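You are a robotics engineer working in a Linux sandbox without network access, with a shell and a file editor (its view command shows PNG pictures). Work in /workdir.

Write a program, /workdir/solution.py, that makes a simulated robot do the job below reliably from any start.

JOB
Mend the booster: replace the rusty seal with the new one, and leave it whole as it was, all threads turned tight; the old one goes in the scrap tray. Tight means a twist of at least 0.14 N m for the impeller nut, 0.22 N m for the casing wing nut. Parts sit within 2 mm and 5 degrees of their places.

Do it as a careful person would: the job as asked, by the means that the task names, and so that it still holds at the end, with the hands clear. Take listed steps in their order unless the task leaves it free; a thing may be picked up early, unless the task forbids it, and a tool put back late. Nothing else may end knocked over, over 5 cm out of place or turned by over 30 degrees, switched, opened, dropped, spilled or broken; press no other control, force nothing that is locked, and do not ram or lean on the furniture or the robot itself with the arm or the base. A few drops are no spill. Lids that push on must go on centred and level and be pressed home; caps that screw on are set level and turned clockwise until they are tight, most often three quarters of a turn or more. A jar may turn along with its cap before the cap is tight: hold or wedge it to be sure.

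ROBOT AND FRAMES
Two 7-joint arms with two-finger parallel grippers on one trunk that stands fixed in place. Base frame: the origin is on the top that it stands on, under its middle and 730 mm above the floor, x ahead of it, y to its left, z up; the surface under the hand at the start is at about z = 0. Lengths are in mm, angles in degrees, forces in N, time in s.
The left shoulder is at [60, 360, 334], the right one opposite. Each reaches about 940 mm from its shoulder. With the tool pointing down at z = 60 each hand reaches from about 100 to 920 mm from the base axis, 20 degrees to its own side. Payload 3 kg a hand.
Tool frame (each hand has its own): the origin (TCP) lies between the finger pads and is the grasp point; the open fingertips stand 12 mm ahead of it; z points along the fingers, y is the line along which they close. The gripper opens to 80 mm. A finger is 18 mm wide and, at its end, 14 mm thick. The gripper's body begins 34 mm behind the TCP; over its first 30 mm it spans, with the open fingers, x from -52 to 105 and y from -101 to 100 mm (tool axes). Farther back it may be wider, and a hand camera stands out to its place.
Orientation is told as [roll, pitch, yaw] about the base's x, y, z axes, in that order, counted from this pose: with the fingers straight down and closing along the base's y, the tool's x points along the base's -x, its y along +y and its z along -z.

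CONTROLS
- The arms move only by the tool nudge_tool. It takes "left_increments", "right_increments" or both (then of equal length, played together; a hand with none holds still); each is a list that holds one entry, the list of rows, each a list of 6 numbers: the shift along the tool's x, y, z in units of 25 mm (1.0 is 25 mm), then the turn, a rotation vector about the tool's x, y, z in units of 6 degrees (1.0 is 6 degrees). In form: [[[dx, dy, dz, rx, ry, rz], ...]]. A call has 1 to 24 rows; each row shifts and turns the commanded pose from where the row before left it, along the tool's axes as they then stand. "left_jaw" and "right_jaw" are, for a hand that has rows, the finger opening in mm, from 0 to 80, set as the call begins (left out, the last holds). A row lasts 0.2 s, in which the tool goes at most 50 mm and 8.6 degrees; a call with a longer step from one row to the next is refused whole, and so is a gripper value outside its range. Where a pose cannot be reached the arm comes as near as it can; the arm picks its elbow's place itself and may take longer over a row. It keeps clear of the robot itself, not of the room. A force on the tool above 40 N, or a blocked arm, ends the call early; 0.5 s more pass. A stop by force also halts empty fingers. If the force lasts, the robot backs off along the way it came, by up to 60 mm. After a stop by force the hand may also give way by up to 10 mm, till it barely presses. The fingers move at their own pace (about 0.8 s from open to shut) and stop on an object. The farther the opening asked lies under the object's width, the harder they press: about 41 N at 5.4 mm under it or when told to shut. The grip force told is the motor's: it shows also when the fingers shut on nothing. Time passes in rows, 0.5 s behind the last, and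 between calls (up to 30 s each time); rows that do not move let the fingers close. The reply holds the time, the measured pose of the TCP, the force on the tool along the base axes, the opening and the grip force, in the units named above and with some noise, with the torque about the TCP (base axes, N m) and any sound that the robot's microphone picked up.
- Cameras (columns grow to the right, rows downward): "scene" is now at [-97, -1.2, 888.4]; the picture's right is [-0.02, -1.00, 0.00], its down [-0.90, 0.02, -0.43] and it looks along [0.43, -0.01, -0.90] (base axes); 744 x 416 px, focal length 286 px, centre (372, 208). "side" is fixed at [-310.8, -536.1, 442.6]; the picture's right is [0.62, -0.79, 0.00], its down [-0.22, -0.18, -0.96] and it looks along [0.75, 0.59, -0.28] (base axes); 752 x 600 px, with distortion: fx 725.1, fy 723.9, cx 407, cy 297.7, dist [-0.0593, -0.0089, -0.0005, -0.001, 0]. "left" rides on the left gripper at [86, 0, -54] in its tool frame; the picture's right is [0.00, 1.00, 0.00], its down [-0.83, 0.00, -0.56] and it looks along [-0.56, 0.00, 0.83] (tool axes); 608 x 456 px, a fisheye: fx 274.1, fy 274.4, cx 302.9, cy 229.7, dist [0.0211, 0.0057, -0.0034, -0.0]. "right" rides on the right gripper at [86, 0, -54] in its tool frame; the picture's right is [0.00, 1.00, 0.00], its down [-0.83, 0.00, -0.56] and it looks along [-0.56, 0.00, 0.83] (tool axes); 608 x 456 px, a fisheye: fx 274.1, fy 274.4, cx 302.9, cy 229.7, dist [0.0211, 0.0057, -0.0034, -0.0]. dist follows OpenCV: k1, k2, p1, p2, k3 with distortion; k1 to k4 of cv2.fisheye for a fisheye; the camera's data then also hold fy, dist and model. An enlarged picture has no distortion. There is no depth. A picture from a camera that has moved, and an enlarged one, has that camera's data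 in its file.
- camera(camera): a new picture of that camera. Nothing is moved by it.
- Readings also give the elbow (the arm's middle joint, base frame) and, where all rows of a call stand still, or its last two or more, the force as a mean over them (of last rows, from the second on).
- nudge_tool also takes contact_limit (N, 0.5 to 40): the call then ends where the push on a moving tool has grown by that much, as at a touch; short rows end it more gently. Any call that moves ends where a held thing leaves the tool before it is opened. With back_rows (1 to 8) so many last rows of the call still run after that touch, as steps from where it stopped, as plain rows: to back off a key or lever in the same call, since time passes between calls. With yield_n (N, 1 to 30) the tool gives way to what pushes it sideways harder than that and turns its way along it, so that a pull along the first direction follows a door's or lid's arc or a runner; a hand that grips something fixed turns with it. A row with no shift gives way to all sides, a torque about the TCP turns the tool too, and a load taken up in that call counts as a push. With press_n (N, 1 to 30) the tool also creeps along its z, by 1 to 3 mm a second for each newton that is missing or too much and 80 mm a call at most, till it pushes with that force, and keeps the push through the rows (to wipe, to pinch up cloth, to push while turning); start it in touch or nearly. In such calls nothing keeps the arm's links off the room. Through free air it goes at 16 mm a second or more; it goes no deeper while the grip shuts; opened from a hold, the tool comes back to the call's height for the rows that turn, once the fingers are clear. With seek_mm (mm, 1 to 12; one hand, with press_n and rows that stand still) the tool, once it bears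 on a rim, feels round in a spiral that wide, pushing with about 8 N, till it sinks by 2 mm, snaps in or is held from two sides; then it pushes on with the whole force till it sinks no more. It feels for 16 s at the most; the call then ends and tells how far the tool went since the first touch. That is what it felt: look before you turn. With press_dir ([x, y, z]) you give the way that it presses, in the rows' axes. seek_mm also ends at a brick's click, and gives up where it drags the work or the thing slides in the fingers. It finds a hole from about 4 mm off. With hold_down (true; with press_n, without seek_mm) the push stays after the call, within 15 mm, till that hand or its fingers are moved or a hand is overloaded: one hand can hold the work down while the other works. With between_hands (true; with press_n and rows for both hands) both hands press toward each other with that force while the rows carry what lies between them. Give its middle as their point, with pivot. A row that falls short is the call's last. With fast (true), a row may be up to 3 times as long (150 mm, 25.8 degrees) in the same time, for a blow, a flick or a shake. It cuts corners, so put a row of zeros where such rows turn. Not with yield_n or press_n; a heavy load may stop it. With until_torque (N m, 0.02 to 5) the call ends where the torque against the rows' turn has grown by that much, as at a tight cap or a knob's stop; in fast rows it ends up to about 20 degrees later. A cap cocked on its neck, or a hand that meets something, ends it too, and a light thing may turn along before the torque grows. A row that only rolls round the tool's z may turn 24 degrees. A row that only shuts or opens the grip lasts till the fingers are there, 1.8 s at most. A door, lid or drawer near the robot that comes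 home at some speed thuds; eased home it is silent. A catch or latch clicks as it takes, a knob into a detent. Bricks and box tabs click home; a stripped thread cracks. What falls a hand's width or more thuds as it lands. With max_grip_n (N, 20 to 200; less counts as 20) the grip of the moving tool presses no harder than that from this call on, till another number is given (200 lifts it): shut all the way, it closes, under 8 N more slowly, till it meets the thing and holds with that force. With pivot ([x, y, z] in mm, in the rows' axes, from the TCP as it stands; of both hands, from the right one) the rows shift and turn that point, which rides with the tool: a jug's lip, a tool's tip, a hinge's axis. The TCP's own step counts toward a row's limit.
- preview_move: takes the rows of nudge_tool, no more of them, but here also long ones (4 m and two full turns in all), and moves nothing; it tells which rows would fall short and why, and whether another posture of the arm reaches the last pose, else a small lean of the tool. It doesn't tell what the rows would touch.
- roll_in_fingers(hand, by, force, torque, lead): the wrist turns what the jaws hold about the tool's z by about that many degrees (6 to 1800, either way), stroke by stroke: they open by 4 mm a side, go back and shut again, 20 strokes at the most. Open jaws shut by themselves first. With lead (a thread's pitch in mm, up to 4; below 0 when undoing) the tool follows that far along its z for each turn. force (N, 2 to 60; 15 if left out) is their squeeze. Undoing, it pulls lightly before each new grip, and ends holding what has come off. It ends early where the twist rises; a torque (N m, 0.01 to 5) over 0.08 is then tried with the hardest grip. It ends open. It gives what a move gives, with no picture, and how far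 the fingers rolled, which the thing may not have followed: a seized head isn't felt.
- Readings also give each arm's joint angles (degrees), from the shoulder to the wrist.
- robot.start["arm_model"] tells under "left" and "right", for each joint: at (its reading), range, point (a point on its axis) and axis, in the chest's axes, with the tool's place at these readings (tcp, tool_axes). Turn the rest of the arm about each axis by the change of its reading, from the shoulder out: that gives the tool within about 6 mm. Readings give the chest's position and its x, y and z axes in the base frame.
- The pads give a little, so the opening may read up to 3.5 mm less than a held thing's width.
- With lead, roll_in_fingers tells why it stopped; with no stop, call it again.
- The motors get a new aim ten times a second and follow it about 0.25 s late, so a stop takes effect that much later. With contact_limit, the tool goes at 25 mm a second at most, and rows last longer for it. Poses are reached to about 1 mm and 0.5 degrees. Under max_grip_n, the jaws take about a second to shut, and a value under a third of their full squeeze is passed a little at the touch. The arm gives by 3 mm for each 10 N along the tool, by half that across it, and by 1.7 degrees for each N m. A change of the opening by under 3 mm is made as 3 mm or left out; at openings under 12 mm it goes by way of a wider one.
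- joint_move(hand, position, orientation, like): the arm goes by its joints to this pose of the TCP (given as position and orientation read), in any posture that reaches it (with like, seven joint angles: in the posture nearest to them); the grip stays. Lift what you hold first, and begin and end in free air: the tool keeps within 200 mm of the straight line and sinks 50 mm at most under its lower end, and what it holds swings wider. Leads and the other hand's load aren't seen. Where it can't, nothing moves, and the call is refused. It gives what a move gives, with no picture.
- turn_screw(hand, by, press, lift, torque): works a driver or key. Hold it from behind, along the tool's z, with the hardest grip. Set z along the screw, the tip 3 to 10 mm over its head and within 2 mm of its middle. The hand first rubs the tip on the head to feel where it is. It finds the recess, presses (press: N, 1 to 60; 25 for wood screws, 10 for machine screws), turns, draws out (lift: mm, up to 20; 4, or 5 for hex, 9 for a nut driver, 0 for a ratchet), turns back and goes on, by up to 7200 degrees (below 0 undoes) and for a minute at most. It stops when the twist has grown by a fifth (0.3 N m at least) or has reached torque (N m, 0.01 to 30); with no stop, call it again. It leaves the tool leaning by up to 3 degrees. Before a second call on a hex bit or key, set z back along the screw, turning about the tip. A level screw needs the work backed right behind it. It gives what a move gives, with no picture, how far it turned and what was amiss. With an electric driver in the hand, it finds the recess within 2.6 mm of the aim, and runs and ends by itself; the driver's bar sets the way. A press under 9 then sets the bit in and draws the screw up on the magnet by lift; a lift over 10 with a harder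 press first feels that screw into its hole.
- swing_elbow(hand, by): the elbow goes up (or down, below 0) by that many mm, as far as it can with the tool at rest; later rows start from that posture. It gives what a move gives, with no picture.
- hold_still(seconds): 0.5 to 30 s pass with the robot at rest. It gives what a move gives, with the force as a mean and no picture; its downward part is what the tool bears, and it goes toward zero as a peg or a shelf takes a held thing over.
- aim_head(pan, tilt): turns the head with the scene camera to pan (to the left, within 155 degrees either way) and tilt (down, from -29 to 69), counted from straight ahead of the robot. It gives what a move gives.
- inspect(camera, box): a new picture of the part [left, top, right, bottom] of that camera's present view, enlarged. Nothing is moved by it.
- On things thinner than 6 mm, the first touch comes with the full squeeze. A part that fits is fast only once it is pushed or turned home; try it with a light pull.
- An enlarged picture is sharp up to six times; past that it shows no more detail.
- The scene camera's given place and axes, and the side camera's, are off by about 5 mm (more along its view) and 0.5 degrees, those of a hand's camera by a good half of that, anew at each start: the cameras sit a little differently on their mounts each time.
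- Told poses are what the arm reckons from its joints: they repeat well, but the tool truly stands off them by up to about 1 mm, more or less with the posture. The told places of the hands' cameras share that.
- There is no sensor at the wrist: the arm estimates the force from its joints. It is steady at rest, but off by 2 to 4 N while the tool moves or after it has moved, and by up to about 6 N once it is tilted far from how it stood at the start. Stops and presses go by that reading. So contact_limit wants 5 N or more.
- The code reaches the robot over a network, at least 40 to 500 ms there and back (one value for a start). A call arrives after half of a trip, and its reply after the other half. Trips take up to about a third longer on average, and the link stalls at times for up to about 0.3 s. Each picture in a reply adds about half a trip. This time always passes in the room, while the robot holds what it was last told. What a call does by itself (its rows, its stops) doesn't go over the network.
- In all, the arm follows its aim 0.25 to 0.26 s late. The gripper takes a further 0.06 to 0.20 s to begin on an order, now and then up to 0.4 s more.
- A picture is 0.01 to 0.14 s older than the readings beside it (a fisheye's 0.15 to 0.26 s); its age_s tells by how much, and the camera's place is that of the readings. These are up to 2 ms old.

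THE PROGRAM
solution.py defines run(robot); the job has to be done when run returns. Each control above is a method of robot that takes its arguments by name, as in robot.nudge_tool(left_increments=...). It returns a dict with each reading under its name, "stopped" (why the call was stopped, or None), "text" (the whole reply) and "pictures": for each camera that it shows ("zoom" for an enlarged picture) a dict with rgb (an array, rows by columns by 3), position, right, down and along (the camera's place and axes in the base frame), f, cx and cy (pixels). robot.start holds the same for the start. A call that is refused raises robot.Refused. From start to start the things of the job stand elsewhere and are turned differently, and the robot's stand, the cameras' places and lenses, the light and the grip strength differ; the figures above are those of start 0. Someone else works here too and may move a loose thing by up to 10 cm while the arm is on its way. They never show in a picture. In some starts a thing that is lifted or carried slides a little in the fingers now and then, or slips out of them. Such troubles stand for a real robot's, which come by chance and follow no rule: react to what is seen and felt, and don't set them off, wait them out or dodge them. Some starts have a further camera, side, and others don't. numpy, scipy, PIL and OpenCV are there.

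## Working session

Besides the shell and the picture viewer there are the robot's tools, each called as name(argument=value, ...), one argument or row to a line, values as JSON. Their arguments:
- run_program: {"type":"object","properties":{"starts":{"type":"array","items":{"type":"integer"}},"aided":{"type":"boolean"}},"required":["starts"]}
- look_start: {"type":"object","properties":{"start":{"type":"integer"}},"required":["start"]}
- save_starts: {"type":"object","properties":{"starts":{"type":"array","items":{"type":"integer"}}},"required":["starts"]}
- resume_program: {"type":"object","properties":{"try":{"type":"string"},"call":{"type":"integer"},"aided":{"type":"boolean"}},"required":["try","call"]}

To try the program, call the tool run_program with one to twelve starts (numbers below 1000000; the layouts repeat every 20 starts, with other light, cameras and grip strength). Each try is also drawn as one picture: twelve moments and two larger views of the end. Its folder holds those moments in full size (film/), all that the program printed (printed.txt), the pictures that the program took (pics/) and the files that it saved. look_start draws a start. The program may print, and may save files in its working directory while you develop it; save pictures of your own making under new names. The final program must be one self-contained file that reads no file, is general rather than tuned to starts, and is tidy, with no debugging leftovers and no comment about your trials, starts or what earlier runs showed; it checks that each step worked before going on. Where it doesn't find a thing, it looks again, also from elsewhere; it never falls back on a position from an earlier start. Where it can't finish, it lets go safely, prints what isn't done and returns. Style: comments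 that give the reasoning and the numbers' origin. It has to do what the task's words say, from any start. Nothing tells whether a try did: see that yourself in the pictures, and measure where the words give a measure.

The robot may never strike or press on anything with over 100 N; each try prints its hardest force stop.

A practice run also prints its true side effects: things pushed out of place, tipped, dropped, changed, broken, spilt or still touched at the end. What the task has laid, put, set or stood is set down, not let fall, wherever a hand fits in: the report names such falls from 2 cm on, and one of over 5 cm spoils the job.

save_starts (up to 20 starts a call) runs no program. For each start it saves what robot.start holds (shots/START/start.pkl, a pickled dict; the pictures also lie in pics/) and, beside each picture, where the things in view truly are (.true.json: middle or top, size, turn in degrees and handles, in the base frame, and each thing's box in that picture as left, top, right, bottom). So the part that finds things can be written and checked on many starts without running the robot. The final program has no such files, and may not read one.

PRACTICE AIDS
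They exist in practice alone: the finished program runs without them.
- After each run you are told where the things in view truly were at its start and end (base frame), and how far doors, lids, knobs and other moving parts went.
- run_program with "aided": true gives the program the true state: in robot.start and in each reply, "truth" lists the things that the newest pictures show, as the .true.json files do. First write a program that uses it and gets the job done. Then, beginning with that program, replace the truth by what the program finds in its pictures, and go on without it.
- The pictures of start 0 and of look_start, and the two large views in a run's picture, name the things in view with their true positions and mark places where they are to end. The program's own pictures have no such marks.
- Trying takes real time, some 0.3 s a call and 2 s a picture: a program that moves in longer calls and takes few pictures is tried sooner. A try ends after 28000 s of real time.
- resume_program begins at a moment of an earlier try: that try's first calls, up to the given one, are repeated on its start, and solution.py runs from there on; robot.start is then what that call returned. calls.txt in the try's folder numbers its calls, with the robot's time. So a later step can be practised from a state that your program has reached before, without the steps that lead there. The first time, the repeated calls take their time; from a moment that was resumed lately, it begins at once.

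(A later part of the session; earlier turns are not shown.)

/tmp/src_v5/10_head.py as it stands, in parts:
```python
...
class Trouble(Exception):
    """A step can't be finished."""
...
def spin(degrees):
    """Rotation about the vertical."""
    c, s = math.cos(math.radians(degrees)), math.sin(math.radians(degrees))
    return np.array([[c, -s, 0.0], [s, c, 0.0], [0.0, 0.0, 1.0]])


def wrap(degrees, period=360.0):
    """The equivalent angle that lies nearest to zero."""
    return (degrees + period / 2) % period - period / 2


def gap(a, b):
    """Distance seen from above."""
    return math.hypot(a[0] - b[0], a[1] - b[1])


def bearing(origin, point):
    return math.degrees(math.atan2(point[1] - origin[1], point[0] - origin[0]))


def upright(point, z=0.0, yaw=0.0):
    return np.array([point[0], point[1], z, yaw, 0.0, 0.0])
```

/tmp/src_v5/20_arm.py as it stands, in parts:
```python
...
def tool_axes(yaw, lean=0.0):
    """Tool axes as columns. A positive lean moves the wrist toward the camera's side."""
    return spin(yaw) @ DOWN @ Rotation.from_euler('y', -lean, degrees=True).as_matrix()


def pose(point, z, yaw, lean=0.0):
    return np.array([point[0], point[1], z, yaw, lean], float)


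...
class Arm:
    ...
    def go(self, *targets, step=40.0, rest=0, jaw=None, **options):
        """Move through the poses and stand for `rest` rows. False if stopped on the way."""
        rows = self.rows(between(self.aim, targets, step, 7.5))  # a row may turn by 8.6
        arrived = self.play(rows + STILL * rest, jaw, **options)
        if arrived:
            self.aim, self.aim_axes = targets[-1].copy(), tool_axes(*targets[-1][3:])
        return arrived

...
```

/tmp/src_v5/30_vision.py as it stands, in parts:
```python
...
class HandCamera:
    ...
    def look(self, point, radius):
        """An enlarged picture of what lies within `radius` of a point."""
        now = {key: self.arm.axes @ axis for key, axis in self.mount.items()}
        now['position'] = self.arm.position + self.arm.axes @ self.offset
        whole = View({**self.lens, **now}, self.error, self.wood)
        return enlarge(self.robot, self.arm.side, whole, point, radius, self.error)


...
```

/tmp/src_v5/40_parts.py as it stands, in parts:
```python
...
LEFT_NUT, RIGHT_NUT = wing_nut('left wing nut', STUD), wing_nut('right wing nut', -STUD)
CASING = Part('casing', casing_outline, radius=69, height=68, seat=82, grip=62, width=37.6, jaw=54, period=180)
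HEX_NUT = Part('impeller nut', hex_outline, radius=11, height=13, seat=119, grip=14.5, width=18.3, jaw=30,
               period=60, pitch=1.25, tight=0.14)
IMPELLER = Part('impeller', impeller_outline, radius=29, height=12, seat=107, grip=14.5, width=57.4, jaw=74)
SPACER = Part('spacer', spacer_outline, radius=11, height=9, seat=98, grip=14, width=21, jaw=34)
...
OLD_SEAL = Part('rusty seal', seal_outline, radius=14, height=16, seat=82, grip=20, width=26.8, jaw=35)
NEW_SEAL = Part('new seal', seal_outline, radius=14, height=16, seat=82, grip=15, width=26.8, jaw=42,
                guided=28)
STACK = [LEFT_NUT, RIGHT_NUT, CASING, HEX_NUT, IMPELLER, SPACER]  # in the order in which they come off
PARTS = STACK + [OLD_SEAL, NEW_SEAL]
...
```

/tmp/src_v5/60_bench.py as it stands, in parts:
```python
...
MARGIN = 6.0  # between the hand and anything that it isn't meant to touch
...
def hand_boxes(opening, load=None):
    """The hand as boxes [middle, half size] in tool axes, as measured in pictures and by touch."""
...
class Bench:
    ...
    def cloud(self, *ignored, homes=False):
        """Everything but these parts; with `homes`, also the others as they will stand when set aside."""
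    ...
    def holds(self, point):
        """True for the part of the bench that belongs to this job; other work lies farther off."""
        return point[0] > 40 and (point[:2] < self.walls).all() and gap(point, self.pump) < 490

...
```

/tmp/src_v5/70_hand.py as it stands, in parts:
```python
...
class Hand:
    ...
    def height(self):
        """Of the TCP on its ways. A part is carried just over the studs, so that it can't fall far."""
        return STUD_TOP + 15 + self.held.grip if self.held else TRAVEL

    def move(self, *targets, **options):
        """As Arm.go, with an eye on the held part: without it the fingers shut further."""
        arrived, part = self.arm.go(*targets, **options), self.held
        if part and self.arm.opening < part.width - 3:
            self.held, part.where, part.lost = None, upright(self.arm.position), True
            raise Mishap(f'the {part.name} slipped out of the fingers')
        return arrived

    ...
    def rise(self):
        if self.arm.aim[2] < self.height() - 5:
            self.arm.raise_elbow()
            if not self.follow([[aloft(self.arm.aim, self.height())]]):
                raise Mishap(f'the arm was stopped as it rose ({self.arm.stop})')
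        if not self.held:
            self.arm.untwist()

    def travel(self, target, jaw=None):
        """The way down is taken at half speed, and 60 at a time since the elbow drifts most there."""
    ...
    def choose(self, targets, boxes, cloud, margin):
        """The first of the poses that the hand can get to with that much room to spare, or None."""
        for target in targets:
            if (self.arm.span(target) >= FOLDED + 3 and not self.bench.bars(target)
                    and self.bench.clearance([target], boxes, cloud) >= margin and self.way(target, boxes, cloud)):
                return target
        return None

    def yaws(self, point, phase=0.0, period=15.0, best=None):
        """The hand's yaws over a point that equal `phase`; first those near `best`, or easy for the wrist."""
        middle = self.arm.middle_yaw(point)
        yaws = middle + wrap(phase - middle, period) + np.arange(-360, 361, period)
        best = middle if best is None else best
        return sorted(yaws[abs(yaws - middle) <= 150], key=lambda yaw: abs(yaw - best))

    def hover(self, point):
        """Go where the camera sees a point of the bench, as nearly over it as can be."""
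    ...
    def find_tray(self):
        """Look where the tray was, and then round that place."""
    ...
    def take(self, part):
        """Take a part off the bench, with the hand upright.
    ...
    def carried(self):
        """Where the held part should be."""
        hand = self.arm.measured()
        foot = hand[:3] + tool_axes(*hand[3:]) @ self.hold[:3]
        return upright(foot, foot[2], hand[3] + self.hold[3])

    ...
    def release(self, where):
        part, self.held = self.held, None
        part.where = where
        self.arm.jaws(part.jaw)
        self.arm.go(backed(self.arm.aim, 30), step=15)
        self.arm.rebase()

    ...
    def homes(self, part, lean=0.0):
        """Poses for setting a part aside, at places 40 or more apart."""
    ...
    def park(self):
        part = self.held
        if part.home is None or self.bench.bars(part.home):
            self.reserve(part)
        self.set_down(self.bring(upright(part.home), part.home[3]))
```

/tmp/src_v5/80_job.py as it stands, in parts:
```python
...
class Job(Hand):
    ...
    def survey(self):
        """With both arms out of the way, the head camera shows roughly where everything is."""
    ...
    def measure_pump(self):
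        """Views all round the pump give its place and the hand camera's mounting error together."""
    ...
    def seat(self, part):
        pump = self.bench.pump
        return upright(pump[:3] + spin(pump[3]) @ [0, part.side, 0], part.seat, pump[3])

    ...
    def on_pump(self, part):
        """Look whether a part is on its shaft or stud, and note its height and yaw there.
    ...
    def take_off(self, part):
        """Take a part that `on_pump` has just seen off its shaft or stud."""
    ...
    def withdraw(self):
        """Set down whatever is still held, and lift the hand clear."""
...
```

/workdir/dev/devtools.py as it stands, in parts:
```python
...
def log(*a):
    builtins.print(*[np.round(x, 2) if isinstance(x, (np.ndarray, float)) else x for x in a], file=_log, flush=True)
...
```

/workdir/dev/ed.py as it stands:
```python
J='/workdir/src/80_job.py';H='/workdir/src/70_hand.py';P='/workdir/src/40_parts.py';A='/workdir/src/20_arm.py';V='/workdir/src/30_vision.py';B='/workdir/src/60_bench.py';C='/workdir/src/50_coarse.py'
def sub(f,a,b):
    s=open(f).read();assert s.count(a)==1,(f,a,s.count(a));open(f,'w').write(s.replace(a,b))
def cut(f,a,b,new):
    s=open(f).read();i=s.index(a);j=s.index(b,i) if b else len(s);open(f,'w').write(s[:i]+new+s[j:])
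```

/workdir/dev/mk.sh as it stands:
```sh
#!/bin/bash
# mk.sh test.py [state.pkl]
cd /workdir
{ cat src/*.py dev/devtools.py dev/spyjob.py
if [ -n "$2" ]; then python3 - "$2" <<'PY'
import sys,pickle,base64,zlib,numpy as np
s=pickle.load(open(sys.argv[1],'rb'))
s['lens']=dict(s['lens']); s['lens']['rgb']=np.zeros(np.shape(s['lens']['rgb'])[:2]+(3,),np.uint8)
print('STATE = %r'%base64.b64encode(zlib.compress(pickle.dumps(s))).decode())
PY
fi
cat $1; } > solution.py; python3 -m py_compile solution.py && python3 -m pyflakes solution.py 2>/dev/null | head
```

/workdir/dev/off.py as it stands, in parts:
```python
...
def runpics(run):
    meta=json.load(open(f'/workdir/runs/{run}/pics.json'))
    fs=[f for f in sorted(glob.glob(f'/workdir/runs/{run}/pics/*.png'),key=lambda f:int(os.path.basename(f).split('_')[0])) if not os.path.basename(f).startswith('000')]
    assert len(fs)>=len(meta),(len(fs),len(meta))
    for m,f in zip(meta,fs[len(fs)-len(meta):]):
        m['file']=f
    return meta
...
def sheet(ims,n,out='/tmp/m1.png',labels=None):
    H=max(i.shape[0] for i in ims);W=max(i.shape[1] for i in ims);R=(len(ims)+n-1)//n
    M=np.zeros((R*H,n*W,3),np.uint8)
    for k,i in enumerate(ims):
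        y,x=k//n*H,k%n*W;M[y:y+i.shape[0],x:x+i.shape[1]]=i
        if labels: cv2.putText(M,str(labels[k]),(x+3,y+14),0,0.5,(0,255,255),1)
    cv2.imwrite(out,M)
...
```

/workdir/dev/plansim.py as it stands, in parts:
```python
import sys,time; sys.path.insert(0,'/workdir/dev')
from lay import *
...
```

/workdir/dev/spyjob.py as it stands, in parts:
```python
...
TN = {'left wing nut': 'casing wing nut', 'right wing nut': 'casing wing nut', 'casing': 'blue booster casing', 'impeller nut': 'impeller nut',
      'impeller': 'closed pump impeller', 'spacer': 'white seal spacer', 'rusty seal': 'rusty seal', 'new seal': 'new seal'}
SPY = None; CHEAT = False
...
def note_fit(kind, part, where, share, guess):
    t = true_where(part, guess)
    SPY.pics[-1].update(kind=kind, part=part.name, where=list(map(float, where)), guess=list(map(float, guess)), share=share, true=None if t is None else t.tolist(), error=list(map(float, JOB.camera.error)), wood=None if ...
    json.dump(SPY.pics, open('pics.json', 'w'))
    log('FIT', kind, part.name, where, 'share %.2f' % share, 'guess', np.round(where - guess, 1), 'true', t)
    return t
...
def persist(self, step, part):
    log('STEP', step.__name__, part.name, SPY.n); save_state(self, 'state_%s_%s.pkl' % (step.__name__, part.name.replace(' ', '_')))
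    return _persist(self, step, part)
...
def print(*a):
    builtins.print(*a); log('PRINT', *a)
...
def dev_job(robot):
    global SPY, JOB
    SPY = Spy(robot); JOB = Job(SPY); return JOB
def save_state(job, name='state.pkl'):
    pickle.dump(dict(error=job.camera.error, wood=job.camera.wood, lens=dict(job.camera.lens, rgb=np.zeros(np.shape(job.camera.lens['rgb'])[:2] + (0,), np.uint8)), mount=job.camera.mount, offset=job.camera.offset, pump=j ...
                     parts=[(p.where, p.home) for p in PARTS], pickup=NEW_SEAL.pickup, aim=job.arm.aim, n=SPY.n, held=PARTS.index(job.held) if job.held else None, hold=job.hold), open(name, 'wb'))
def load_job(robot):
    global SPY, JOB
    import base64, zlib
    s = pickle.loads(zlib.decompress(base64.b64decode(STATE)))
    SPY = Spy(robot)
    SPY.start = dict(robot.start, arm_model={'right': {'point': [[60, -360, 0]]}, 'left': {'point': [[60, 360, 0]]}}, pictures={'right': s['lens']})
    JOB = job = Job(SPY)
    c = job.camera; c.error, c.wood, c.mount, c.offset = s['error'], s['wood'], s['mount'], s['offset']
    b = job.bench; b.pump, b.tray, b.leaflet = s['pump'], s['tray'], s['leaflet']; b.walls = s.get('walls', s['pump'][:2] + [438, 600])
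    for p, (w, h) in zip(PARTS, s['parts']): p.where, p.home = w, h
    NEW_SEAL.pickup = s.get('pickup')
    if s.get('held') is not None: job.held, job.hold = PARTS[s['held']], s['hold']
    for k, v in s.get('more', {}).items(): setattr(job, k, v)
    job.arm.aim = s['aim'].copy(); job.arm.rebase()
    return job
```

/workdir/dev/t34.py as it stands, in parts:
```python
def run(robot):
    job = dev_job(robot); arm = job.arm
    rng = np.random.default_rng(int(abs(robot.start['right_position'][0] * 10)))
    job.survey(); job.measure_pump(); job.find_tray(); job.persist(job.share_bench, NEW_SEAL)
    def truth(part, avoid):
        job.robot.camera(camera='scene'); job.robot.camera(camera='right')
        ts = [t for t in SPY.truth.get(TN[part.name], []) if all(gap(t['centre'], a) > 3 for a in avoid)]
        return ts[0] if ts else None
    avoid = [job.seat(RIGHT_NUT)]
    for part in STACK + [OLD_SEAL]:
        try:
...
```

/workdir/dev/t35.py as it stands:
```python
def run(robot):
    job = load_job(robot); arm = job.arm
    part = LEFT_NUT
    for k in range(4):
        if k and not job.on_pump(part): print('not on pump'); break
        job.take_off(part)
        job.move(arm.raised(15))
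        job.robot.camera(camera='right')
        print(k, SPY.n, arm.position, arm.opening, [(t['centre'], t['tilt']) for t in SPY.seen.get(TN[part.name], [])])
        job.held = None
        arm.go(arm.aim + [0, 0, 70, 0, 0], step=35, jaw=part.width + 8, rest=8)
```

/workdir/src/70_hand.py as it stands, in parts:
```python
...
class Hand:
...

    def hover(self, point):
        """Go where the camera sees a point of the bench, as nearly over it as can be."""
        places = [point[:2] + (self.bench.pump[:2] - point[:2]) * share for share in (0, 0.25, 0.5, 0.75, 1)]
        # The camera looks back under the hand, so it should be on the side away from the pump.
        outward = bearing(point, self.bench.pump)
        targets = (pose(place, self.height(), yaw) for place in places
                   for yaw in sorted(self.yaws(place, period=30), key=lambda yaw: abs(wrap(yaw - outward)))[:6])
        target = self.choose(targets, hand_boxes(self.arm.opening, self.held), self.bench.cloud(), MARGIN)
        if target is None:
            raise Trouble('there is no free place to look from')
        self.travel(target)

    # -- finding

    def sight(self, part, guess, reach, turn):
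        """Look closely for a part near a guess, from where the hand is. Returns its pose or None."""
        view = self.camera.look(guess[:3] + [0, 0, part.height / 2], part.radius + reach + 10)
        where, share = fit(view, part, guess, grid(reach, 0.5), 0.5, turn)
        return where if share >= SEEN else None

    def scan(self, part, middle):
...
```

```bash
cd /workdir && cat > /tmp/e.py <<'E'
import sys; sys.path.insert(0,'/workdir/dev')
from ed import *
cut(H,"    def hover(self, point):","    # -- finding",'''    def hover(self, point, anew=False):
        """Go where the camera sees a point, as nearly over it as can be; `anew` from 110 or more farther on."""
        def lens(there):
            return there[:3] + tool_axes(*there[3:]) @ self.camera.offset

        places = [point[:2] + (self.bench.pump[:2] - point[:2]) * share for share in (0, 0.25, 0.5, 0.75, 1)]
        # The camera looks back under the hand, so it should be on the side away from the pump.
        outward = bearing(point, self.bench.pump)
        targets = (pose(place, self.height(), yaw) for place in places
                   for yaw in sorted(self.yaws(place, period=30), key=lambda yaw: abs(wrap(yaw - outward)))[:6 + 3 * anew])
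        targets = (there for there in targets if not anew or gap(lens(there), lens(self.arm.aim)) >= 110)
        target = self.choose(targets, hand_boxes(self.arm.opening, self.held), self.bench.cloud(), MARGIN)
        if target is None:
            raise Trouble('there is no free place to look from')
        self.travel(target)

''')
E
python3 /tmp/e.py
cat > dev/t37.py <<'E'
def run(robot):
    job = dev_job(robot); arm = job.arm
    rng = np.random.default_rng(int(abs(robot.start['right_position'][0] * 10)))
    job.survey(); job.measure_pump(); job.find_tray(); job.persist(job.share_bench, NEW_SEAL)
    def truth(part, avoid):
        job.robot.camera(camera='scene'); job.robot.camera(camera='right')
        ts = [t for t in SPY.truth.get(TN[part.name], []) if all(gap(t['centre'], a) > 3 for a in avoid)]
        return ts[0] if ts else None
    def note(kind, part, t, middle):
        SPY.pics[-1].update(kind=kind, part=part.name, true=t, middle=list(map(float, middle)), error=list(map(float, job.camera.error)), wood=list(map(float, job.camera.wood)),
                            pump=list(map(float, job.bench.pump)), tray=list(map(float, job.bench.tray)), leaflet=list(map(float, job.bench.leaflet)), walls=list(map(float, job.bench.walls)),
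                            others={p.name: list(map(float, p.where)) for p in PARTS if p.where is not None and p is not part})
        json.dump(SPY.pics, open('pics.json', 'w'))
    avoid = [job.seat(RIGHT_NUT)]
    for part in STACK + [OLD_SEAL, NEW_SEAL]:
        try:
            if part is NEW_SEAL: job.take(part)
            else:
                if not job.on_pump(part): raise Trouble('not on pump')
                job.take_off(part)
            job.rise()
            over = rng.random() < {RIGHT_NUT: 0.7, HEX_NUT: 0.6, SPACER: 0.5, NEW_SEAL: 0.4, IMPELLER: 0.2}.get(part, 0)
            if part is CASING and rng.random() < 0.5: job.park(); continue
            if over:
                spot = job.bench.pump[:3] + spin(rng.uniform(0, 360)) @ [rng.uniform(12, 26) + (8 if part.side else 0), 0, 0]
                there = pose(spot, job.height() + (12 if part.side else -8), 90, rng.uniform(-15, 15))
                job.travel(pose(there, job.height() + 15, 90)); job.move(there, step=10)
            else:
                home = part.home if part in STACK else next(job.homes(part))
                there = pose(home, part.grip + rng.uniform(40, 120), home[3], rng.uniform(-30, 25) * (0.4 if part is CASING else 1))
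                job.travel(pose(there, there[2], there[3])); job.move(there, step=10)
            log('DROPAT', SPY.n)
            job.held = None
            arm.go(arm.aim + [0, 0, 0.1, 0, 0], jaw=part.width + 14, rest=8)
            arm.go(pose(arm.aim, 260, arm.aim[3]))
            t = truth(part, avoid if part.side else [])
            rel = np.array(t['centre']) - job.bench.pump[:3]
            print('DROP', part.name, rel.round(), 'tilt', t['tilt'], SPY.n)
            part.where = upright(t['centre'], max(t['centre'][2] - part.height / 2, 0), t['yaw']); part.lost = True
            save_state(job, 'state_fell_%s.pkl' % part.name.replace(' ', '_'))
            if part is LEFT_NUT: avoid = [t['centre']]
            if job.bench.holds(part.where):
                middle = upright(part.where[:2] + rng.uniform(-55, 55, 2))
                if t['centre'][2] > 50: middle = job.bench.pump + [0, 0, 110, 0, 0, 0]
                for k in (0, 1):
                    job.hover(middle, k); job.camera.look(middle[:3], 130 if middle[2] == 0 else 100); note('wide%d' % k, part, t, middle)
                c = np.array(t['centre']) + rng.normal(0, 2, 3)
                for k in (0, 1):
                    job.hover(c, k); job.camera.look(c, min(part.radius, 50) + 20); note('close%d' % k, part, t, c)
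        except Trouble as e:
            print('TROUBLE', part.name, e)
            if job.held: job.release(job.carried())
            if part in (CASING, HEX_NUT) or part.side: break
    job.withdraw()
E
sed -i "s/parts=\[(p.where, p.home) for p in PARTS\],/parts=[(p.where, p.home) for p in PARTS], lost=[p.lost for p in PARTS],/; s/^    NEW_SEAL.pickup = s.get('pickup')/    NEW_SEAL.pickup = s.get('pickup')\n    for p, l in zip(PARTS, s.get('lost', [])): p.lost = l/" dev/spyjob.py
dev/mk.sh dev/t37.py
```

```text
(no output)
```

run_program(
  starts=[340,341,342,343,345,346,348,349,351,353,356,359],
  aided=true,
)

```text
start 340: the program ran to its end; ended at 673 s after 398 calls; force stops 1, the hardest at 48 N; side effects: none; picture: runs/037_start340/film.png
truly, at the start (base frame, mm): new seal middle [329.0, 146.0, 8.0], turned -34.0 degrees; blue booster casing middle [293.0, 40.0, 116.0], turned -90.0 degrees; casing wing nut middle [305.0, 98.0, 137.0], turned -90.0 degrees; casing wing nut middle [305.0, -18.0, 137.0], turned -90.0 degrees; scrap tray top [281.0, -105.0, 4.0], turned 35.0 degrees; booster pump leaflet middle [537.0, 45.0, 133.0], turned -99.0 degrees
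truly, at the end (base frame, mm): new seal middle [421.0, -319.0, 8.0], turned 155.0 degrees; white seal spacer middle [305.0, 40.0, 103.0], turned -91.0 degrees; closed pump impeller middle [294.0, 50.0, 111.0], turned -125.0 degrees; blue booster casing middle [414.0, -264.0, 34.0], turned -30.0 degrees; impeller nut middle [206.0, 156.0, 10.0], turned -130.0 degrees; casing wing nut middle [523.0, -378.0, 10.0], turned -173.0 degrees; casing wing nut middle [213.0, -19.0, 10.0], turned -103.0 degrees; rusty seal middle [305.0, 40.0, 90.0], turned -91.0 degrees; scrap tray top [281.0, -105.0, 4.0], turned 35.0 degrees; scrap tray middle [281.0, -105.0, 13.0], turned 35.0 degrees; yellow pole coil middle [314.0, -564.0, 20.0], turned 0.0 degrees; cream cooling fan middle [425.0, -585.0, 10.0], turned -90.0 degrees; red pole coil middle [246.0, -564.0, 20.0], turned -5.0 degrees
DROP left wing nut [ 218. -418.   10.] tilt 0 89
DROP right wing nut [-92. -59.  10.] tilt 0 155
DROP impeller nut [  0. -21. 123.] tilt 0 242
DROP impeller [-11.  10. 112.] tilt 71 276
TROUBLE spacer the spacer couldn't be gripped
TROUBLE rusty seal not on pump
DROP new seal [ 116. -359.    8.] tilt 0 378

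start 341: the program crashed; ended at 554 s after 327 calls; force stops 0; side effects: none; picture: runs/037_start341/film.png
truly, at the start (base frame, mm): new seal middle [380.0, -133.0, 8.0], turned 30.0 degrees; blue booster casing middle [293.0, -10.0, 116.0], turned -90.0 degrees; impeller nut middle [305.0, -10.0, 125.0], turned -90.0 degrees; casing wing nut middle [305.0, 48.0, 137.0], turned -90.0 degrees; casing wing nut middle [305.0, -68.0, 137.0], turned -90.0 degrees; scrap tray top [285.0, -210.0, 4.0], turned -90.0 degrees; booster pump leaflet middle [581.0, 29.0, 133.0], turned -96.0 degrees
truly, at the end (base frame, mm): 
DROP left wing nut [ 129. -437.   10.] tilt 180 87
DROP right wing nut [  0. -57. 137.] tilt 0 157
DROP casing [-12.   1. 116.] tilt 0 197
DROP impeller nut [  0.   1. 125.] tilt 0 258
DROP impeller [  0.   1. 113.] tilt 0 292
Traceback (most recent call last):
  File "solution.py", line 1629, in run
    rel = np.array(t['centre']) - job.bench.pump[:3]
                   ~^^^^^^^^^^
TypeError: 'NoneType' object is not subscriptable

start 342: the program ran to its end; ended at 661 s after 462 calls; force stops 0; side effects: sp old seal was dropped, not set down; picture: runs/037_start342/film.png
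truly, at the start (base frame, mm): new seal middle [169.0, 206.0, 8.0], turned 99.0 degrees; blue booster casing middle [293.0, 40.0, 116.0], turned -90.0 degrees; impeller nut middle [305.0, 40.0, 125.0], turned -90.0 degrees; casing wing nut middle [305.0, 98.0, 137.0], turned -90.0 degrees; casing wing nut middle [305.0, -18.0, 137.0], turned -90.0 degrees; scrap tray top [285.0, -160.0, 4.0], turned -90.0 degrees; booster pump leaflet middle [586.0, -82.0, 133.0], turned -85.0 degrees
truly, at the end (base frame, mm): new seal middle [152.0, -10.0, 8.0], turned -62.0 degrees; white seal spacer middle [390.0, -165.0, 5.0], turned -119.0 degrees; closed pump impeller middle [406.0, -104.0, 6.0], turned -159.0 degrees; blue booster casing middle [392.0, -295.0, 34.0], turned 17.0 degrees; impeller nut middle [463.0, 127.0, 10.0], turned 87.0 degrees; casing wing nut middle [234.0, 21.0, 13.0], turned 21.0 degrees; casing wing nut middle [449.0, -370.0, 10.0], turned -79.0 degrees; rusty seal middle [329.0, -44.0, 14.0], turned 129.0 degrees; scrap tray top [285.0, -160.0, 4.0], turned -90.0 degrees; scrap tray middle [285.0, -160.0, 13.0], turned -90.0 degrees
DROP left wing nut [-71. -19.  13.] tilt 169 99
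DROP right wing nut [ 144. -410.   10.] tilt 0 165
DROP casing [  87. -335.   34.] tilt 0 204
DROP impeller nut [158.  87.  10.] tilt 90 270
DROP impeller [ 101. -144.    6.] tilt 0 307
DROP spacer [  85. -205.    5.] tilt 0 348
DROP rusty seal [ 24. -84.  14.] tilt 90 387
DROP new seal [-153.  -50.    8.] tilt 180 443

start 343: the program ran to its end; ended at 670 s after 426 calls; force stops 0; side effects: sp old seal was dropped, not set down; picture: runs/037_start343/film.png
truly, at the start (base frame, mm): new seal middle [279.0, 171.0, 8.0], turned 50.0 degrees; closed pump impeller middle [255.0, -10.0, 113.0], turned -90.0 degrees; blue booster casing middle [243.0, -10.0, 116.0], turned -90.0 degrees; impeller nut middle [255.0, -10.0, 125.0], turned -90.0 degrees; casing wing nut middle [255.0, 48.0, 137.0], turned -90.0 degrees; casing wing nut middle [255.0, -68.0, 137.0], turned -90.0 degrees; scrap tray top [235.0, -210.0, 4.0], turned -90.0 degrees; booster pump leaflet middle [495.0, 82.0, 133.0], turned -110.0 degrees
truly, at the end (base frame, mm): new seal middle [126.0, -52.0, 14.0], turned -45.0 degrees; white seal spacer middle [57.0, -24.0, 5.0], turned -68.0 degrees; closed pump impeller middle [538.0, -272.0, 6.0], turned -140.0 degrees; blue booster casing middle [414.0, -265.0, 34.0], turned -30.0 degrees; impeller nut middle [317.0, -460.0, 7.0], turned 32.0 degrees; casing wing nut middle [387.0, -394.0, 6.0], turned -20.0 degrees; casing wing nut middle [343.0, -17.0, 10.0], turned -110.0 degrees; rusty seal middle [96.0, -92.0, 8.0], turned -130.0 degrees; scrap tray top [235.0, -210.0, 4.0], turned -90.0 degrees; scrap tray middle [235.0, -210.0, 13.0], turned -90.0 degrees
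DROP left wing nut [ 132. -384.    6.] tilt 117 89
DROP right wing nut [88. -7. 10.] tilt 0 158
DROP impeller nut [  62. -450.    7.] tilt 180 245
DROP impeller [ 283. -262.    6.] tilt 0 281
DROP spacer [-198.  -14.    5.] tilt 0 315
TROUBLE spacer the arm was stopped on its way (out of reach)
DROP rusty seal [-159.  -82.    8.] tilt 0 357
DROP new seal [-129.  -42.   14.] tilt 90 406

start 345: the program ran to its end; ended at 193 s after 103 calls; force stops 0; side effects: none; picture: runs/037_start345/film.png
truly, at the start (base frame, mm): new seal middle [183.0, 200.0, 8.0], turned 169.0 degrees; blue booster casing middle [244.0, 90.0, 116.0], turned -90.0 degrees; impeller nut middle [255.0, 90.0, 125.0], turned -90.0 degrees; casing wing nut middle [255.0, 148.0, 137.0], turned -90.0 degrees; casing wing nut middle [255.0, 32.0, 137.0], turned -90.0 degrees; scrap tray top [303.0, -55.0, 4.0], turned 18.0 degrees; booster pump leaflet middle [528.0, 169.0, 133.0], turned -82.0 degrees
truly, at the end (base frame, mm): new seal middle [183.0, 200.0, 8.0], turned 169.0 degrees; blue booster casing middle [244.0, 90.0, 116.0], turned -90.0 degrees; impeller nut middle [255.0, 90.0, 125.0], turned -90.0 degrees; casing wing nut middle [197.0, -86.0, 6.0], turned 116.0 degrees; casing wing nut middle [255.0, 32.0, 137.0], turned -90.0 degrees; scrap tray top [303.0, -55.0, 4.0], turned 18.0 degrees; scrap tray middle [303.0, -55.0, 13.0], turned 18.0 degrees; booster pump leaflet middle [528.0, 169.0, 133.0], turned -82.0 degrees
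DROP left wing nut [ -58. -176.    6.] tilt 117 102
TROUBLE left wing nut there is no free place to look from

start 346: the program ran to its end; ended at 677 s after 434 calls; force stops 0; side effects: none; picture: runs/037_start346/film.png
truly, at the start (base frame, mm): new seal middle [276.0, 75.0, 8.0], turned 51.0 degrees; blue booster casing middle [293.0, -60.0, 116.0], turned -90.0 degrees; impeller nut middle [305.0, -60.0, 125.0], turned -90.0 degrees; casing wing nut middle [305.0, -2.0, 137.0], turned -90.0 degrees; casing wing nut middle [305.0, -118.0, 137.0], turned -90.0 degrees; scrap tray top [188.0, -80.0, 4.0], turned 82.0 degrees; booster pump leaflet middle [596.0, 4.0, 133.0], turned -90.0 degrees
truly, at the end (base frame, mm): new seal middle [385.0, 43.0, 8.0], turned 106.0 degrees; white seal spacer middle [402.0, -320.0, 5.0], turned -100.0 degrees; closed pump impeller middle [497.0, -340.0, 6.0], turned -80.0 degrees; blue booster casing middle [399.0, -265.0, 34.0], turned -30.0 degrees; impeller nut middle [495.0, -284.0, 10.0], turned -63.0 degrees; casing wing nut middle [441.0, -407.0, 8.0], turned 26.0 degrees; casing wing nut middle [302.0, -155.0, 10.0], turned 167.0 degrees; rusty seal middle [433.0, -157.0, 14.0], turned 116.0 degrees; scrap tray top [187.0, -80.0, 4.0], turned 82.0 degrees; booster pump leaflet middle [596.0, 4.0, 133.0], turned -90.0 degrees; scrap tray middle [187.0, -80.0, 13.0], turned 82.0 degrees
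DROP left wing nut [ 133. -334.   10.] tilt 180 88
DROP right wing nut [ -3. -95.  10.] tilt 0 154
DROP impeller nut [ 190. -224.   10.] tilt 90 247
DROP impeller [ 192. -280.    6.] tilt 0 282
DROP spacer [  97. -260.    5.] tilt 0 321
DROP rusty seal [128. -97.  14.] tilt 90 365
DROP new seal [ 80. 103.   8.] tilt 0 414

start 348: the program ran to its end; ended at 713 s after 407 calls; force stops 0; side effects: none; picture: runs/037_start348/film.png
truly, at the start (base frame, mm): new seal middle [146.0, -10.0, 8.0], turned 149.0 degrees; blue booster casing middle [293.0, 40.0, 116.0], turned -90.0 degrees; impeller nut middle [305.0, 40.0, 125.0], turned -90.0 degrees; casing wing nut middle [305.0, 98.0, 137.0], turned -90.0 degrees; casing wing nut middle [305.0, -18.0, 137.0], turned -90.0 degrees; scrap tray top [327.0, -103.0, 4.0], turned 70.0 degrees; booster pump leaflet middle [584.0, 97.0, 133.0], turned -83.0 degrees
truly, at the end (base frame, mm): new seal middle [282.0, -52.0, 14.0], turned 157.0 degrees; white seal spacer middle [151.0, 37.0, 5.0], turned -25.0 degrees; closed pump impeller middle [208.0, -76.0, 6.0], turned -149.0 degrees; blue booster casing middle [414.0, -264.0, 34.0], turned -30.0 degrees; impeller nut middle [475.0, -18.0, 10.0], turned 118.0 degrees; casing wing nut middle [413.0, -316.0, 6.0], turned 88.0 degrees; casing wing nut middle [399.0, -13.0, 6.0], turned 131.0 degrees; rusty seal middle [507.0, -283.0, 14.0], turned 132.0 degrees; scrap tray top [327.0, -103.0, 4.0], turned 70.0 degrees; scrap tray middle [327.0, -103.0, 13.0], turned 70.0 degrees; booster pump leaflet middle [584.0, 97.0, 133.0], turned -83.0 degrees
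DROP left wing nut [ 108. -356.    6.] tilt 117 87
DROP right wing nut [ 94. -53.   6.] tilt 117 152
DROP impeller nut [170. -58.  10.] tilt 90 236
DROP impeller [ -97. -116.    6.] tilt 0 275
DROP spacer [-154.   -3.    5.] tilt 0 310
DROP rusty seal [ 202. -323.   14.] tilt 90 348
DROP new seal [-23. -92.  14.] tilt 90 388

start 349: the program ran to its end; ended at 368 s after 181 calls; force stops 1, the hardest at 40 N; side effects: none; picture: runs/037_start349/film.png
truly, at the start (base frame, mm): new seal middle [253.0, 170.0, 8.0], turned -162.0 degrees; blue booster casing middle [243.0, 40.0, 116.0], turned -90.0 degrees; impeller nut middle [255.0, 40.0, 125.0], turned -90.0 degrees; casing wing nut middle [255.0, 98.0, 137.0], turned -90.0 degrees; casing wing nut middle [255.0, -18.0, 137.0], turned -90.0 degrees; scrap tray top [253.0, -102.0, 4.0], turned 93.0 degrees; booster pump leaflet middle [546.0, -22.0, 133.0], turned -89.0 degrees
truly, at the end (base frame, mm): new seal middle [253.0, 170.0, 8.0], turned -162.0 degrees; closed pump impeller middle [255.0, 40.0, 113.0], turned -90.0 degrees; blue booster casing middle [243.0, 40.0, 116.0], turned -90.0 degrees; impeller nut middle [255.0, 40.0, 125.0], turned -90.0 degrees; casing wing nut middle [188.0, -2.0, 7.0], turned 30.0 degrees; casing wing nut middle [269.0, 10.0, 137.0], turned -102.0 degrees; scrap tray top [253.0, -102.0, 4.0], turned 93.0 degrees; scrap tray middle [253.0, -102.0, 13.0], turned 93.0 degrees; booster pump leaflet middle [546.0, -22.0, 133.0], turned -89.0 degrees
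DROP left wing nut [-67. -42.   7.] tilt 101 89
DROP right wing nut [ 11. -32. 139.] tilt 27 153
TROUBLE casing the casing couldn't be gripped

start 351: the program ran to its end; ended at 355 s after 184 calls; force stops 0; side effects: none; picture: runs/037_start351/film.png
truly, at the start (base frame, mm): new seal middle [138.0, -4.0, 8.0], turned 173.0 degrees; blue booster casing middle [294.0, 40.0, 116.0], turned -90.0 degrees; impeller nut middle [305.0, 40.0, 125.0], turned -90.0 degrees; casing wing nut middle [305.0, 98.0, 137.0], turned -90.0 degrees; casing wing nut middle [305.0, -18.0, 137.0], turned -90.0 degrees; scrap tray top [256.0, -85.0, 4.0], turned -173.0 degrees; booster pump leaflet middle [503.0, -89.0, 133.0], turned -92.0 degrees
truly, at the end (base frame, mm): new seal middle [138.0, -4.0, 8.0], turned 173.0 degrees; closed pump impeller middle [305.0, 40.0, 113.0], turned -90.0 degrees; blue booster casing middle [294.0, 39.0, 116.0], turned -90.0 degrees; impeller nut middle [305.0, 40.0, 125.0], turned -90.0 degrees; casing wing nut middle [322.0, 216.0, 6.0], turned -134.0 degrees; casing wing nut middle [311.0, 77.0, 137.0], turned -98.0 degrees; scrap tray top [256.0, -85.0, 4.0], turned -173.0 degrees; booster pump leaflet middle [503.0, -89.0, 133.0], turned -92.0 degrees; scrap tray middle [256.0, -85.0, 13.0], turned -173.0 degrees
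DROP left wing nut [ 17. 176.   6.] tilt 117 92
DROP right wing nut [  6.  36. 137.] tilt 5 160
TROUBLE casing the casing couldn't be gripped

start 353: the program ran to its end; ended at 759 s after 426 calls; force stops 0; side effects: sp old seal was dropped, not set down; picture: runs/037_start353/film.png
truly, at the start (base frame, mm): new seal middle [240.0, 118.0, 8.0], turned -117.0 degrees; closed pump impeller middle [255.0, -10.0, 113.0], turned -90.0 degrees; blue booster casing middle [243.0, -10.0, 116.0], turned -90.0 degrees; impeller nut middle [255.0, -10.0, 125.0], turned -90.0 degrees; casing wing nut middle [255.0, 48.0, 137.0], turned -90.0 degrees; casing wing nut middle [255.0, -68.0, 137.0], turned -90.0 degrees; scrap tray top [279.0, -159.0, 4.0], turned 53.0 degrees; booster pump leaflet middle [528.0, -111.0, 133.0], turned -91.0 degrees
truly, at the end (base frame, mm): 
DROP left wing nut [ 32. 230.  10.] tilt 180 86
DROP right wing nut [152. -78.  10.] tilt 0 156
DROP casing [ 156. -363.   34.] tilt 0 195
DROP impeller nut [-81.  -0.  10.] tilt 90 262
DROP impeller [-125.   69.    6.] tilt 0 302
DROP spacer [431. 549.  11.] tilt 90 339
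DROP rusty seal [-109.   -5.   14.] tilt 90 360
DROP new seal [-15. 128.   8.] tilt 0 406

start 356: the program ran to its end; ended at 722 s after 430 calls; force stops 0; side effects: none; picture: runs/037_start356/film.png
truly, at the start (base frame, mm): new seal middle [313.0, 282.0, 8.0], turned 51.0 degrees; closed pump impeller middle [305.0, 140.0, 113.0], turned -90.0 degrees; blue booster casing middle [294.0, 140.0, 116.0], turned -90.0 degrees; impeller nut middle [305.0, 140.0, 125.0], turned -90.0 degrees; casing wing nut middle [305.0, 198.0, 137.0], turned -90.0 degrees; casing wing nut middle [305.0, 82.0, 137.0], turned -90.0 degrees; scrap tray top [273.0, 2.0, 4.0], turned -11.0 degrees; booster pump leaflet middle [552.0, 156.0, 133.0], turned -75.0 degrees; scrap tray middle [273.0, 2.0, 13.0], turned -11.0 degrees
truly, at the end (base frame, mm): new seal middle [301.0, -123.0, 8.0], turned 26.0 degrees; white seal spacer middle [378.0, -128.0, 5.0], turned 60.0 degrees; closed pump impeller middle [333.0, -196.0, 6.0], turned -80.0 degrees; blue booster casing middle [461.0, -176.0, 34.0], turned -52.0 degrees; impeller nut middle [266.0, 194.0, 16.0], turned -100.0 degrees; casing wing nut middle [528.0, -237.0, 10.0], turned 12.0 degrees; casing wing nut middle [501.0, -264.0, 8.0], turned -130.0 degrees; rusty seal middle [274.0, -191.0, 14.0], turned -140.0 degrees; scrap tray top [273.0, 2.0, 4.0], turned -11.0 degrees; scrap tray middle [273.0, 2.0, 13.0], turned -11.0 degrees; booster pump leaflet middle [552.0, 156.0, 133.0], turned -75.0 degrees
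DROP left wing nut [ 171. -393.   10.] tilt 0 84
DROP right wing nut [-31.  -9. 137.] tilt 0 148
DROP casing [ 156. -316.   34.] tilt 0 183
DROP impeller nut [-39.  54.  16.] tilt 90 247
DROP impeller [  28. -336.    6.] tilt 0 287
DROP spacer [  73. -268.    5.] tilt 180 324
DROP rusty seal [ -31. -331.   14.] tilt 90 363
DROP new seal [  -4. -263.    8.] tilt 0 410

start 359: the program crashed; ended at 626 s after 320 calls; force stops 0; side effects: none; picture: runs/037_start359/film.png
truly, at the start (base frame, mm): new seal middle [406.0, 152.0, 8.0], turned -45.0 degrees; blue booster casing middle [293.0, 40.0, 116.0], turned -90.0 degrees; impeller nut middle [305.0, 40.0, 125.0], turned -90.0 degrees; casing wing nut middle [305.0, 98.0, 137.0], turned -90.0 degrees; casing wing nut middle [305.0, -18.0, 137.0], turned -90.0 degrees; scrap tray top [339.0, -108.0, 4.0], turned 69.0 degrees; booster pump leaflet middle [563.0, 102.0, 133.0], turned -96.0 degrees
truly, at the end (base frame, mm): 
DROP left wing nut [ -0.  58. 137.] tilt 0 87
DROP right wing nut [ -0. -58. 137.] tilt 0 157
DROP impeller nut [ -0.  -0. 125.] tilt 0 245
DROP impeller [ -0.  -0. 113.] tilt 0 282
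Traceback (most recent call last):
  File "solution.py", line 1629, in run
    rel = np.array(t['centre']) - job.bench.pump[:3]
                   ~^^^^^^^^^^
TypeError: 'NoneType' object is not subscriptable
```

```bash
cd /workdir
cat > dev/fall.py <<'E'
import sys; sys.path.insert(0,'/workdir/dev')
from off import *
def samples(pat='037*'):
    out=[]
    for d in sorted(glob.glob('/workdir/runs/'+pat)):
        cur=None
        for m in runpics(os.path.basename(d)):
            k=m.get('kind','')
            if k=='wide0': cur={'run':os.path.basename(d)[-3:],'part':m['part'],'true':m['true']}; out.append(cur)
            if k[:4] in('wide','clos'): cur[k]=m
    return [s for s in out if 'close1' in s and s['run'] not in ('359',) and not (s['run']=='341' and s['true']['centre'][2]>50)]
PN={p.name:p for p in PARTS}
E
cat > /tmp/a.py <<'E'
import sys; sys.path.insert(0,'/workdir/dev')
from fall import *
S=samples(); print(len(S))
ims=[];lab=[]
for i,s in enumerate(S):
    if s['true']['tilt']==0 and s['true']['centre'][2]<40: continue
    for k in (0,1):
        ims.append(cv2.resize(cv2.imread(s['close%d'%k]['file']),(200,200),interpolation=cv2.INTER_AREA)); lab.append('%d %s %s %d'%(i,s['run'],s['part'][:5],s['true']['tilt']) if k==0 else '')
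sheet(ims,10,labels=lab); print(len(ims))
E
python3 /tmp/a.py; grep -n -A8 "DROP left" runs/037_start345/log.txt | cut -c1-250; tail -30 runs/037_start345/log.txt | cut -c1-200
```

```text
53
58
108:PRINT DROP left wing nut [ -58. -176.    6.] tilt 117 102
109-PRINT TROUBLE left wing nut there is no free place to look from
110-  #103 t193 nudge r 4  [209.9, -75.0, 183.7] [0.3, -7.6, 29.6] F [0.3, -1.3, -0.6] Mz 0.08 op 28.6 g 0.0 q [-19, 4, 88, 142, 165, -33, -128] el [108, -289, 649]  right hand out of reach, approached as far as the arm can: row 1 (row 1: joint 5, 6 
  #77 t136 nudge r 3  [254.6, 147.7, 146.1] [0.1, 0.0, -156.0] F [-0.1, 4.9, -8.4] Mz 0.05 op 14.6 g 37.0 q [15, 27, 54, 127, -33, 42, -112] el [223, -248, 594]  
  #78 t140 nudge r 14 jaw=39.0 [255.5, 147.7, 146.1] [0.0, 0.3, 23.9] F [-0.4, -0.3, -0.4] Mz 0.12 op 38.4 g 0.1 q [44, 17, 25, 128, -12, 37, 53] el [155, -220, 614]  
  #79 t144 nudge r 13 jaw=0.0 [254.9, 147.9, 146.8] [0.0, 0.2, -156.1] F [0.3, -0.6, -1.0] Mz 0.1 op 14.3 g 37.4 q [15, 27, 54, 127, -33, 42, -112] el [221, -248, 595]  
  #80 t145 nudge r 3  [254.9, 147.9, 146.8] [0.0, 0.1, -156.2] F [1.3, 3.6, -11.6] Mz 0.11 op 14.3 g 37.8 q [15, 26, 54, 127, -33, 42, -112] el [221, -248, 595]  
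  #81 t148 nudge r 14 jaw=39.0 [255.4, 148.1, 147.2] [0.0, -0.2, 24.0] F [0.8, -2.0, 0.6] Mz 0.16 op 39.4 g 0.0 q [44, 17, 24, 128, -12, 36, 53] el [154, -221, 614]  
  #82 t152 nudge r 13 jaw=0.0 [255.1, 147.9, 147.4] [0.1, 0.1, -156.1] F [-1.6, -0.3, 0.3] Mz 0.06 op 14.3 g 37.3 q [14, 27, 55, 127, -34, 42, -111] el [225, -250, 594]  
  #83 t154 nudge r 3  [255.2, 147.9, 147.5] [0.0, 0.1, -156.2] F [-0.4, 4.1, -10.4] Mz 0.08 op 14.3 g 36.9 q [14, 27, 55, 127, -34, 42, -111] el [225, -250, 594]  
  #84 t158 nudge r 14 jaw=39.0 [255.2, 147.5, 147.3] [0.1, -0.1, 23.9] F [-0.6, -1.5, 0.8] Mz 0.17 op 39.4 g 0.1 q [43, 17, 25, 128, -12, 36, 54] el [155, -222, 614]  
  #85 t162 nudge r 13 jaw=0.0 [255.1, 147.8, 147.8] [-0.1, 0.0, -156.2] F [-0.1, 0.1, -0.2] Mz 0.18 op 14.3 g 36.7 q [13, 28, 56, 127, -34, 42, -111] el [227, -251, 593]  
  #86 t163 nudge r 3  [255.3, 147.6, 151.3] [-0.1, 0.0, -156.3] F [0.2, -0.4, -0.7] Mz 0.17 op 14.3 g 37.4 q [13, 27, 56, 127, -34, 43, -111] el [225, -252, 594]  
  #87 t164 swing r 0 hand=right by=200 [255.1, 147.8, 151.5] [-0.1, 0.0, -156.3] F [-1.1, -0.7, -0.6] Mz 0.08 op 14.3 g 37.1 q [29, 20, 40, 128, -20, 38, -121] el [179, -234, 611]  right hand out of r
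  #88 t166 nudge r 2  [255.4, 147.6, 165.1] [-0.1, -0.1, -156.3] F [-0.7, 0.2, -0.2] Mz 0.03 op 14.3 g 37.2 q [28, 18, 41, 128, -18, 40, -122] el [173, -239, 616]  
  #89 t167 swing r 0 hand=right by=200 [255.3, 147.6, 164.8] [-0.1, 0.0, -156.3] F [-1.8, -0.5, -0.1] Mz 0.03 op 14.3 g 36.9 q [48, 14, 21, 128, -8, 38, -129] el [141, -227, 621]  right hand out of re
  #90 preview every row is in reach
  #91 t173 nudge r 24  [211.9, -65.4, 182.8] [-0.3, 0.2, 37.3] F [0.3, 0.8, -1.8] Mz -0.06 op 14.3 g 36.9 q [43, -24, 24, 167, 16, 36, 15] el [-5, -375, 654]  
  #92 t174 nudge r 3  [209.2, -74.7, 164.9] [0.0, -0.1, 30.1] F [-1.4, -0.4, 0.5] Mz 0.21 op 14.3 g 37.0 q [42, -22, 25, 169, 18, 32, 20] el [-1, -367, 655]  
  #93 t175 swing r 0 hand=right by=200 [209.2, -74.8, 164.9] [0.0, -0.1, 30.1] F [-1.3, -0.3, 0.5] Mz 0.21 op 14.3 g 36.7 q [42, -22, 25, 169, 18, 32, 20] el [-1, -367, 655]  right hand out of reach, 
  #94 t177 nudge r 4  [208.6, -74.6, 110.9] [0.0, -0.1, 30.1] F [-1.5, 0.3, 0.0] Mz 0.21 op 14.3 g 37.0 q [38, -9, 29, 170, 13, 18, 23] el [54, -314, 657]  
  #95 t178 swing r 0 hand=right by=200 [208.7, -74.5, 111.2] [0.0, -0.1, 30.1] F [-1.5, 0.3, 0.1] Mz 0.2 op 14.3 g 36.9 q [38, -9, 29, 170, 13, 18, 23] el [54, -315, 657]  right hand out of reach, app
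  #96 t179 nudge r 4  [209.1, -74.2, 57.8] [0.0, -0.1, 30.1] F [0.7, -1.1, 0.5] Mz 0.25 op 14.3 g 36.7 q [35, 7, 20, 168, -24, 6, 49] el [138, -270, 638]  
  #97 t180 swing r 0 hand=right by=200 [209.1, -74.1, 58.0] [0.0, -0.1, 30.1] F [0.7, -1.1, 0.4] Mz 0.26 op 14.3 g 37.5 q [35, 7, 20, 168, -24, 6, 49] el [137, -270, 638]  right hand out of reach, app
  #98 t184 nudge r 3  [210.1, -74.8, 57.6] [0.1, -17.8, 29.9] F [0.9, -0.5, -1.0] Mz -0.01 op 14.3 g 36.9 q [136, 25, -47, 156, 126, 3, -63] el [-30, -187, 596]  
DROPAT 98
  #99 t187 nudge r 9 jaw=28.7 [210.2, -75.0, 57.6] [0.1, -17.7, 29.8] F [1.1, -0.8, -1.0] Mz -0.02 op 28.6 g 0.1 q [135, 25, -47, 156, 126, 3, -63] el [-29, -187, 596]  
  #100 t190 nudge r 6  [210.1, -75.1, 178.6] [0.0, -7.3, 29.6] F [-0.6, -1.9, -0.7] Mz 0.06 op 28.6 g 0.1 q [-7, 4, 77, 142, 163, -32, -126] el [112, -286, 648]  right hand out of reach, approached as
  #101 camera scene
  #102 camera right
PRINT DROP left wing nut [ -58. -176.    6.] tilt 117 102
PRINT TROUBLE left wing nut there is no free place to look from
  #103 t193 nudge r 4  [209.9, -75.0, 183.7] [0.3, -7.6, 29.6] F [0.3, -1.3, -0.6] Mz 0.08 op 28.6 g 0.0 q [-19, 4, 88, 142, 165, -33, -128] el [108, -289, 649]  right hand out of reach, approached as
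```

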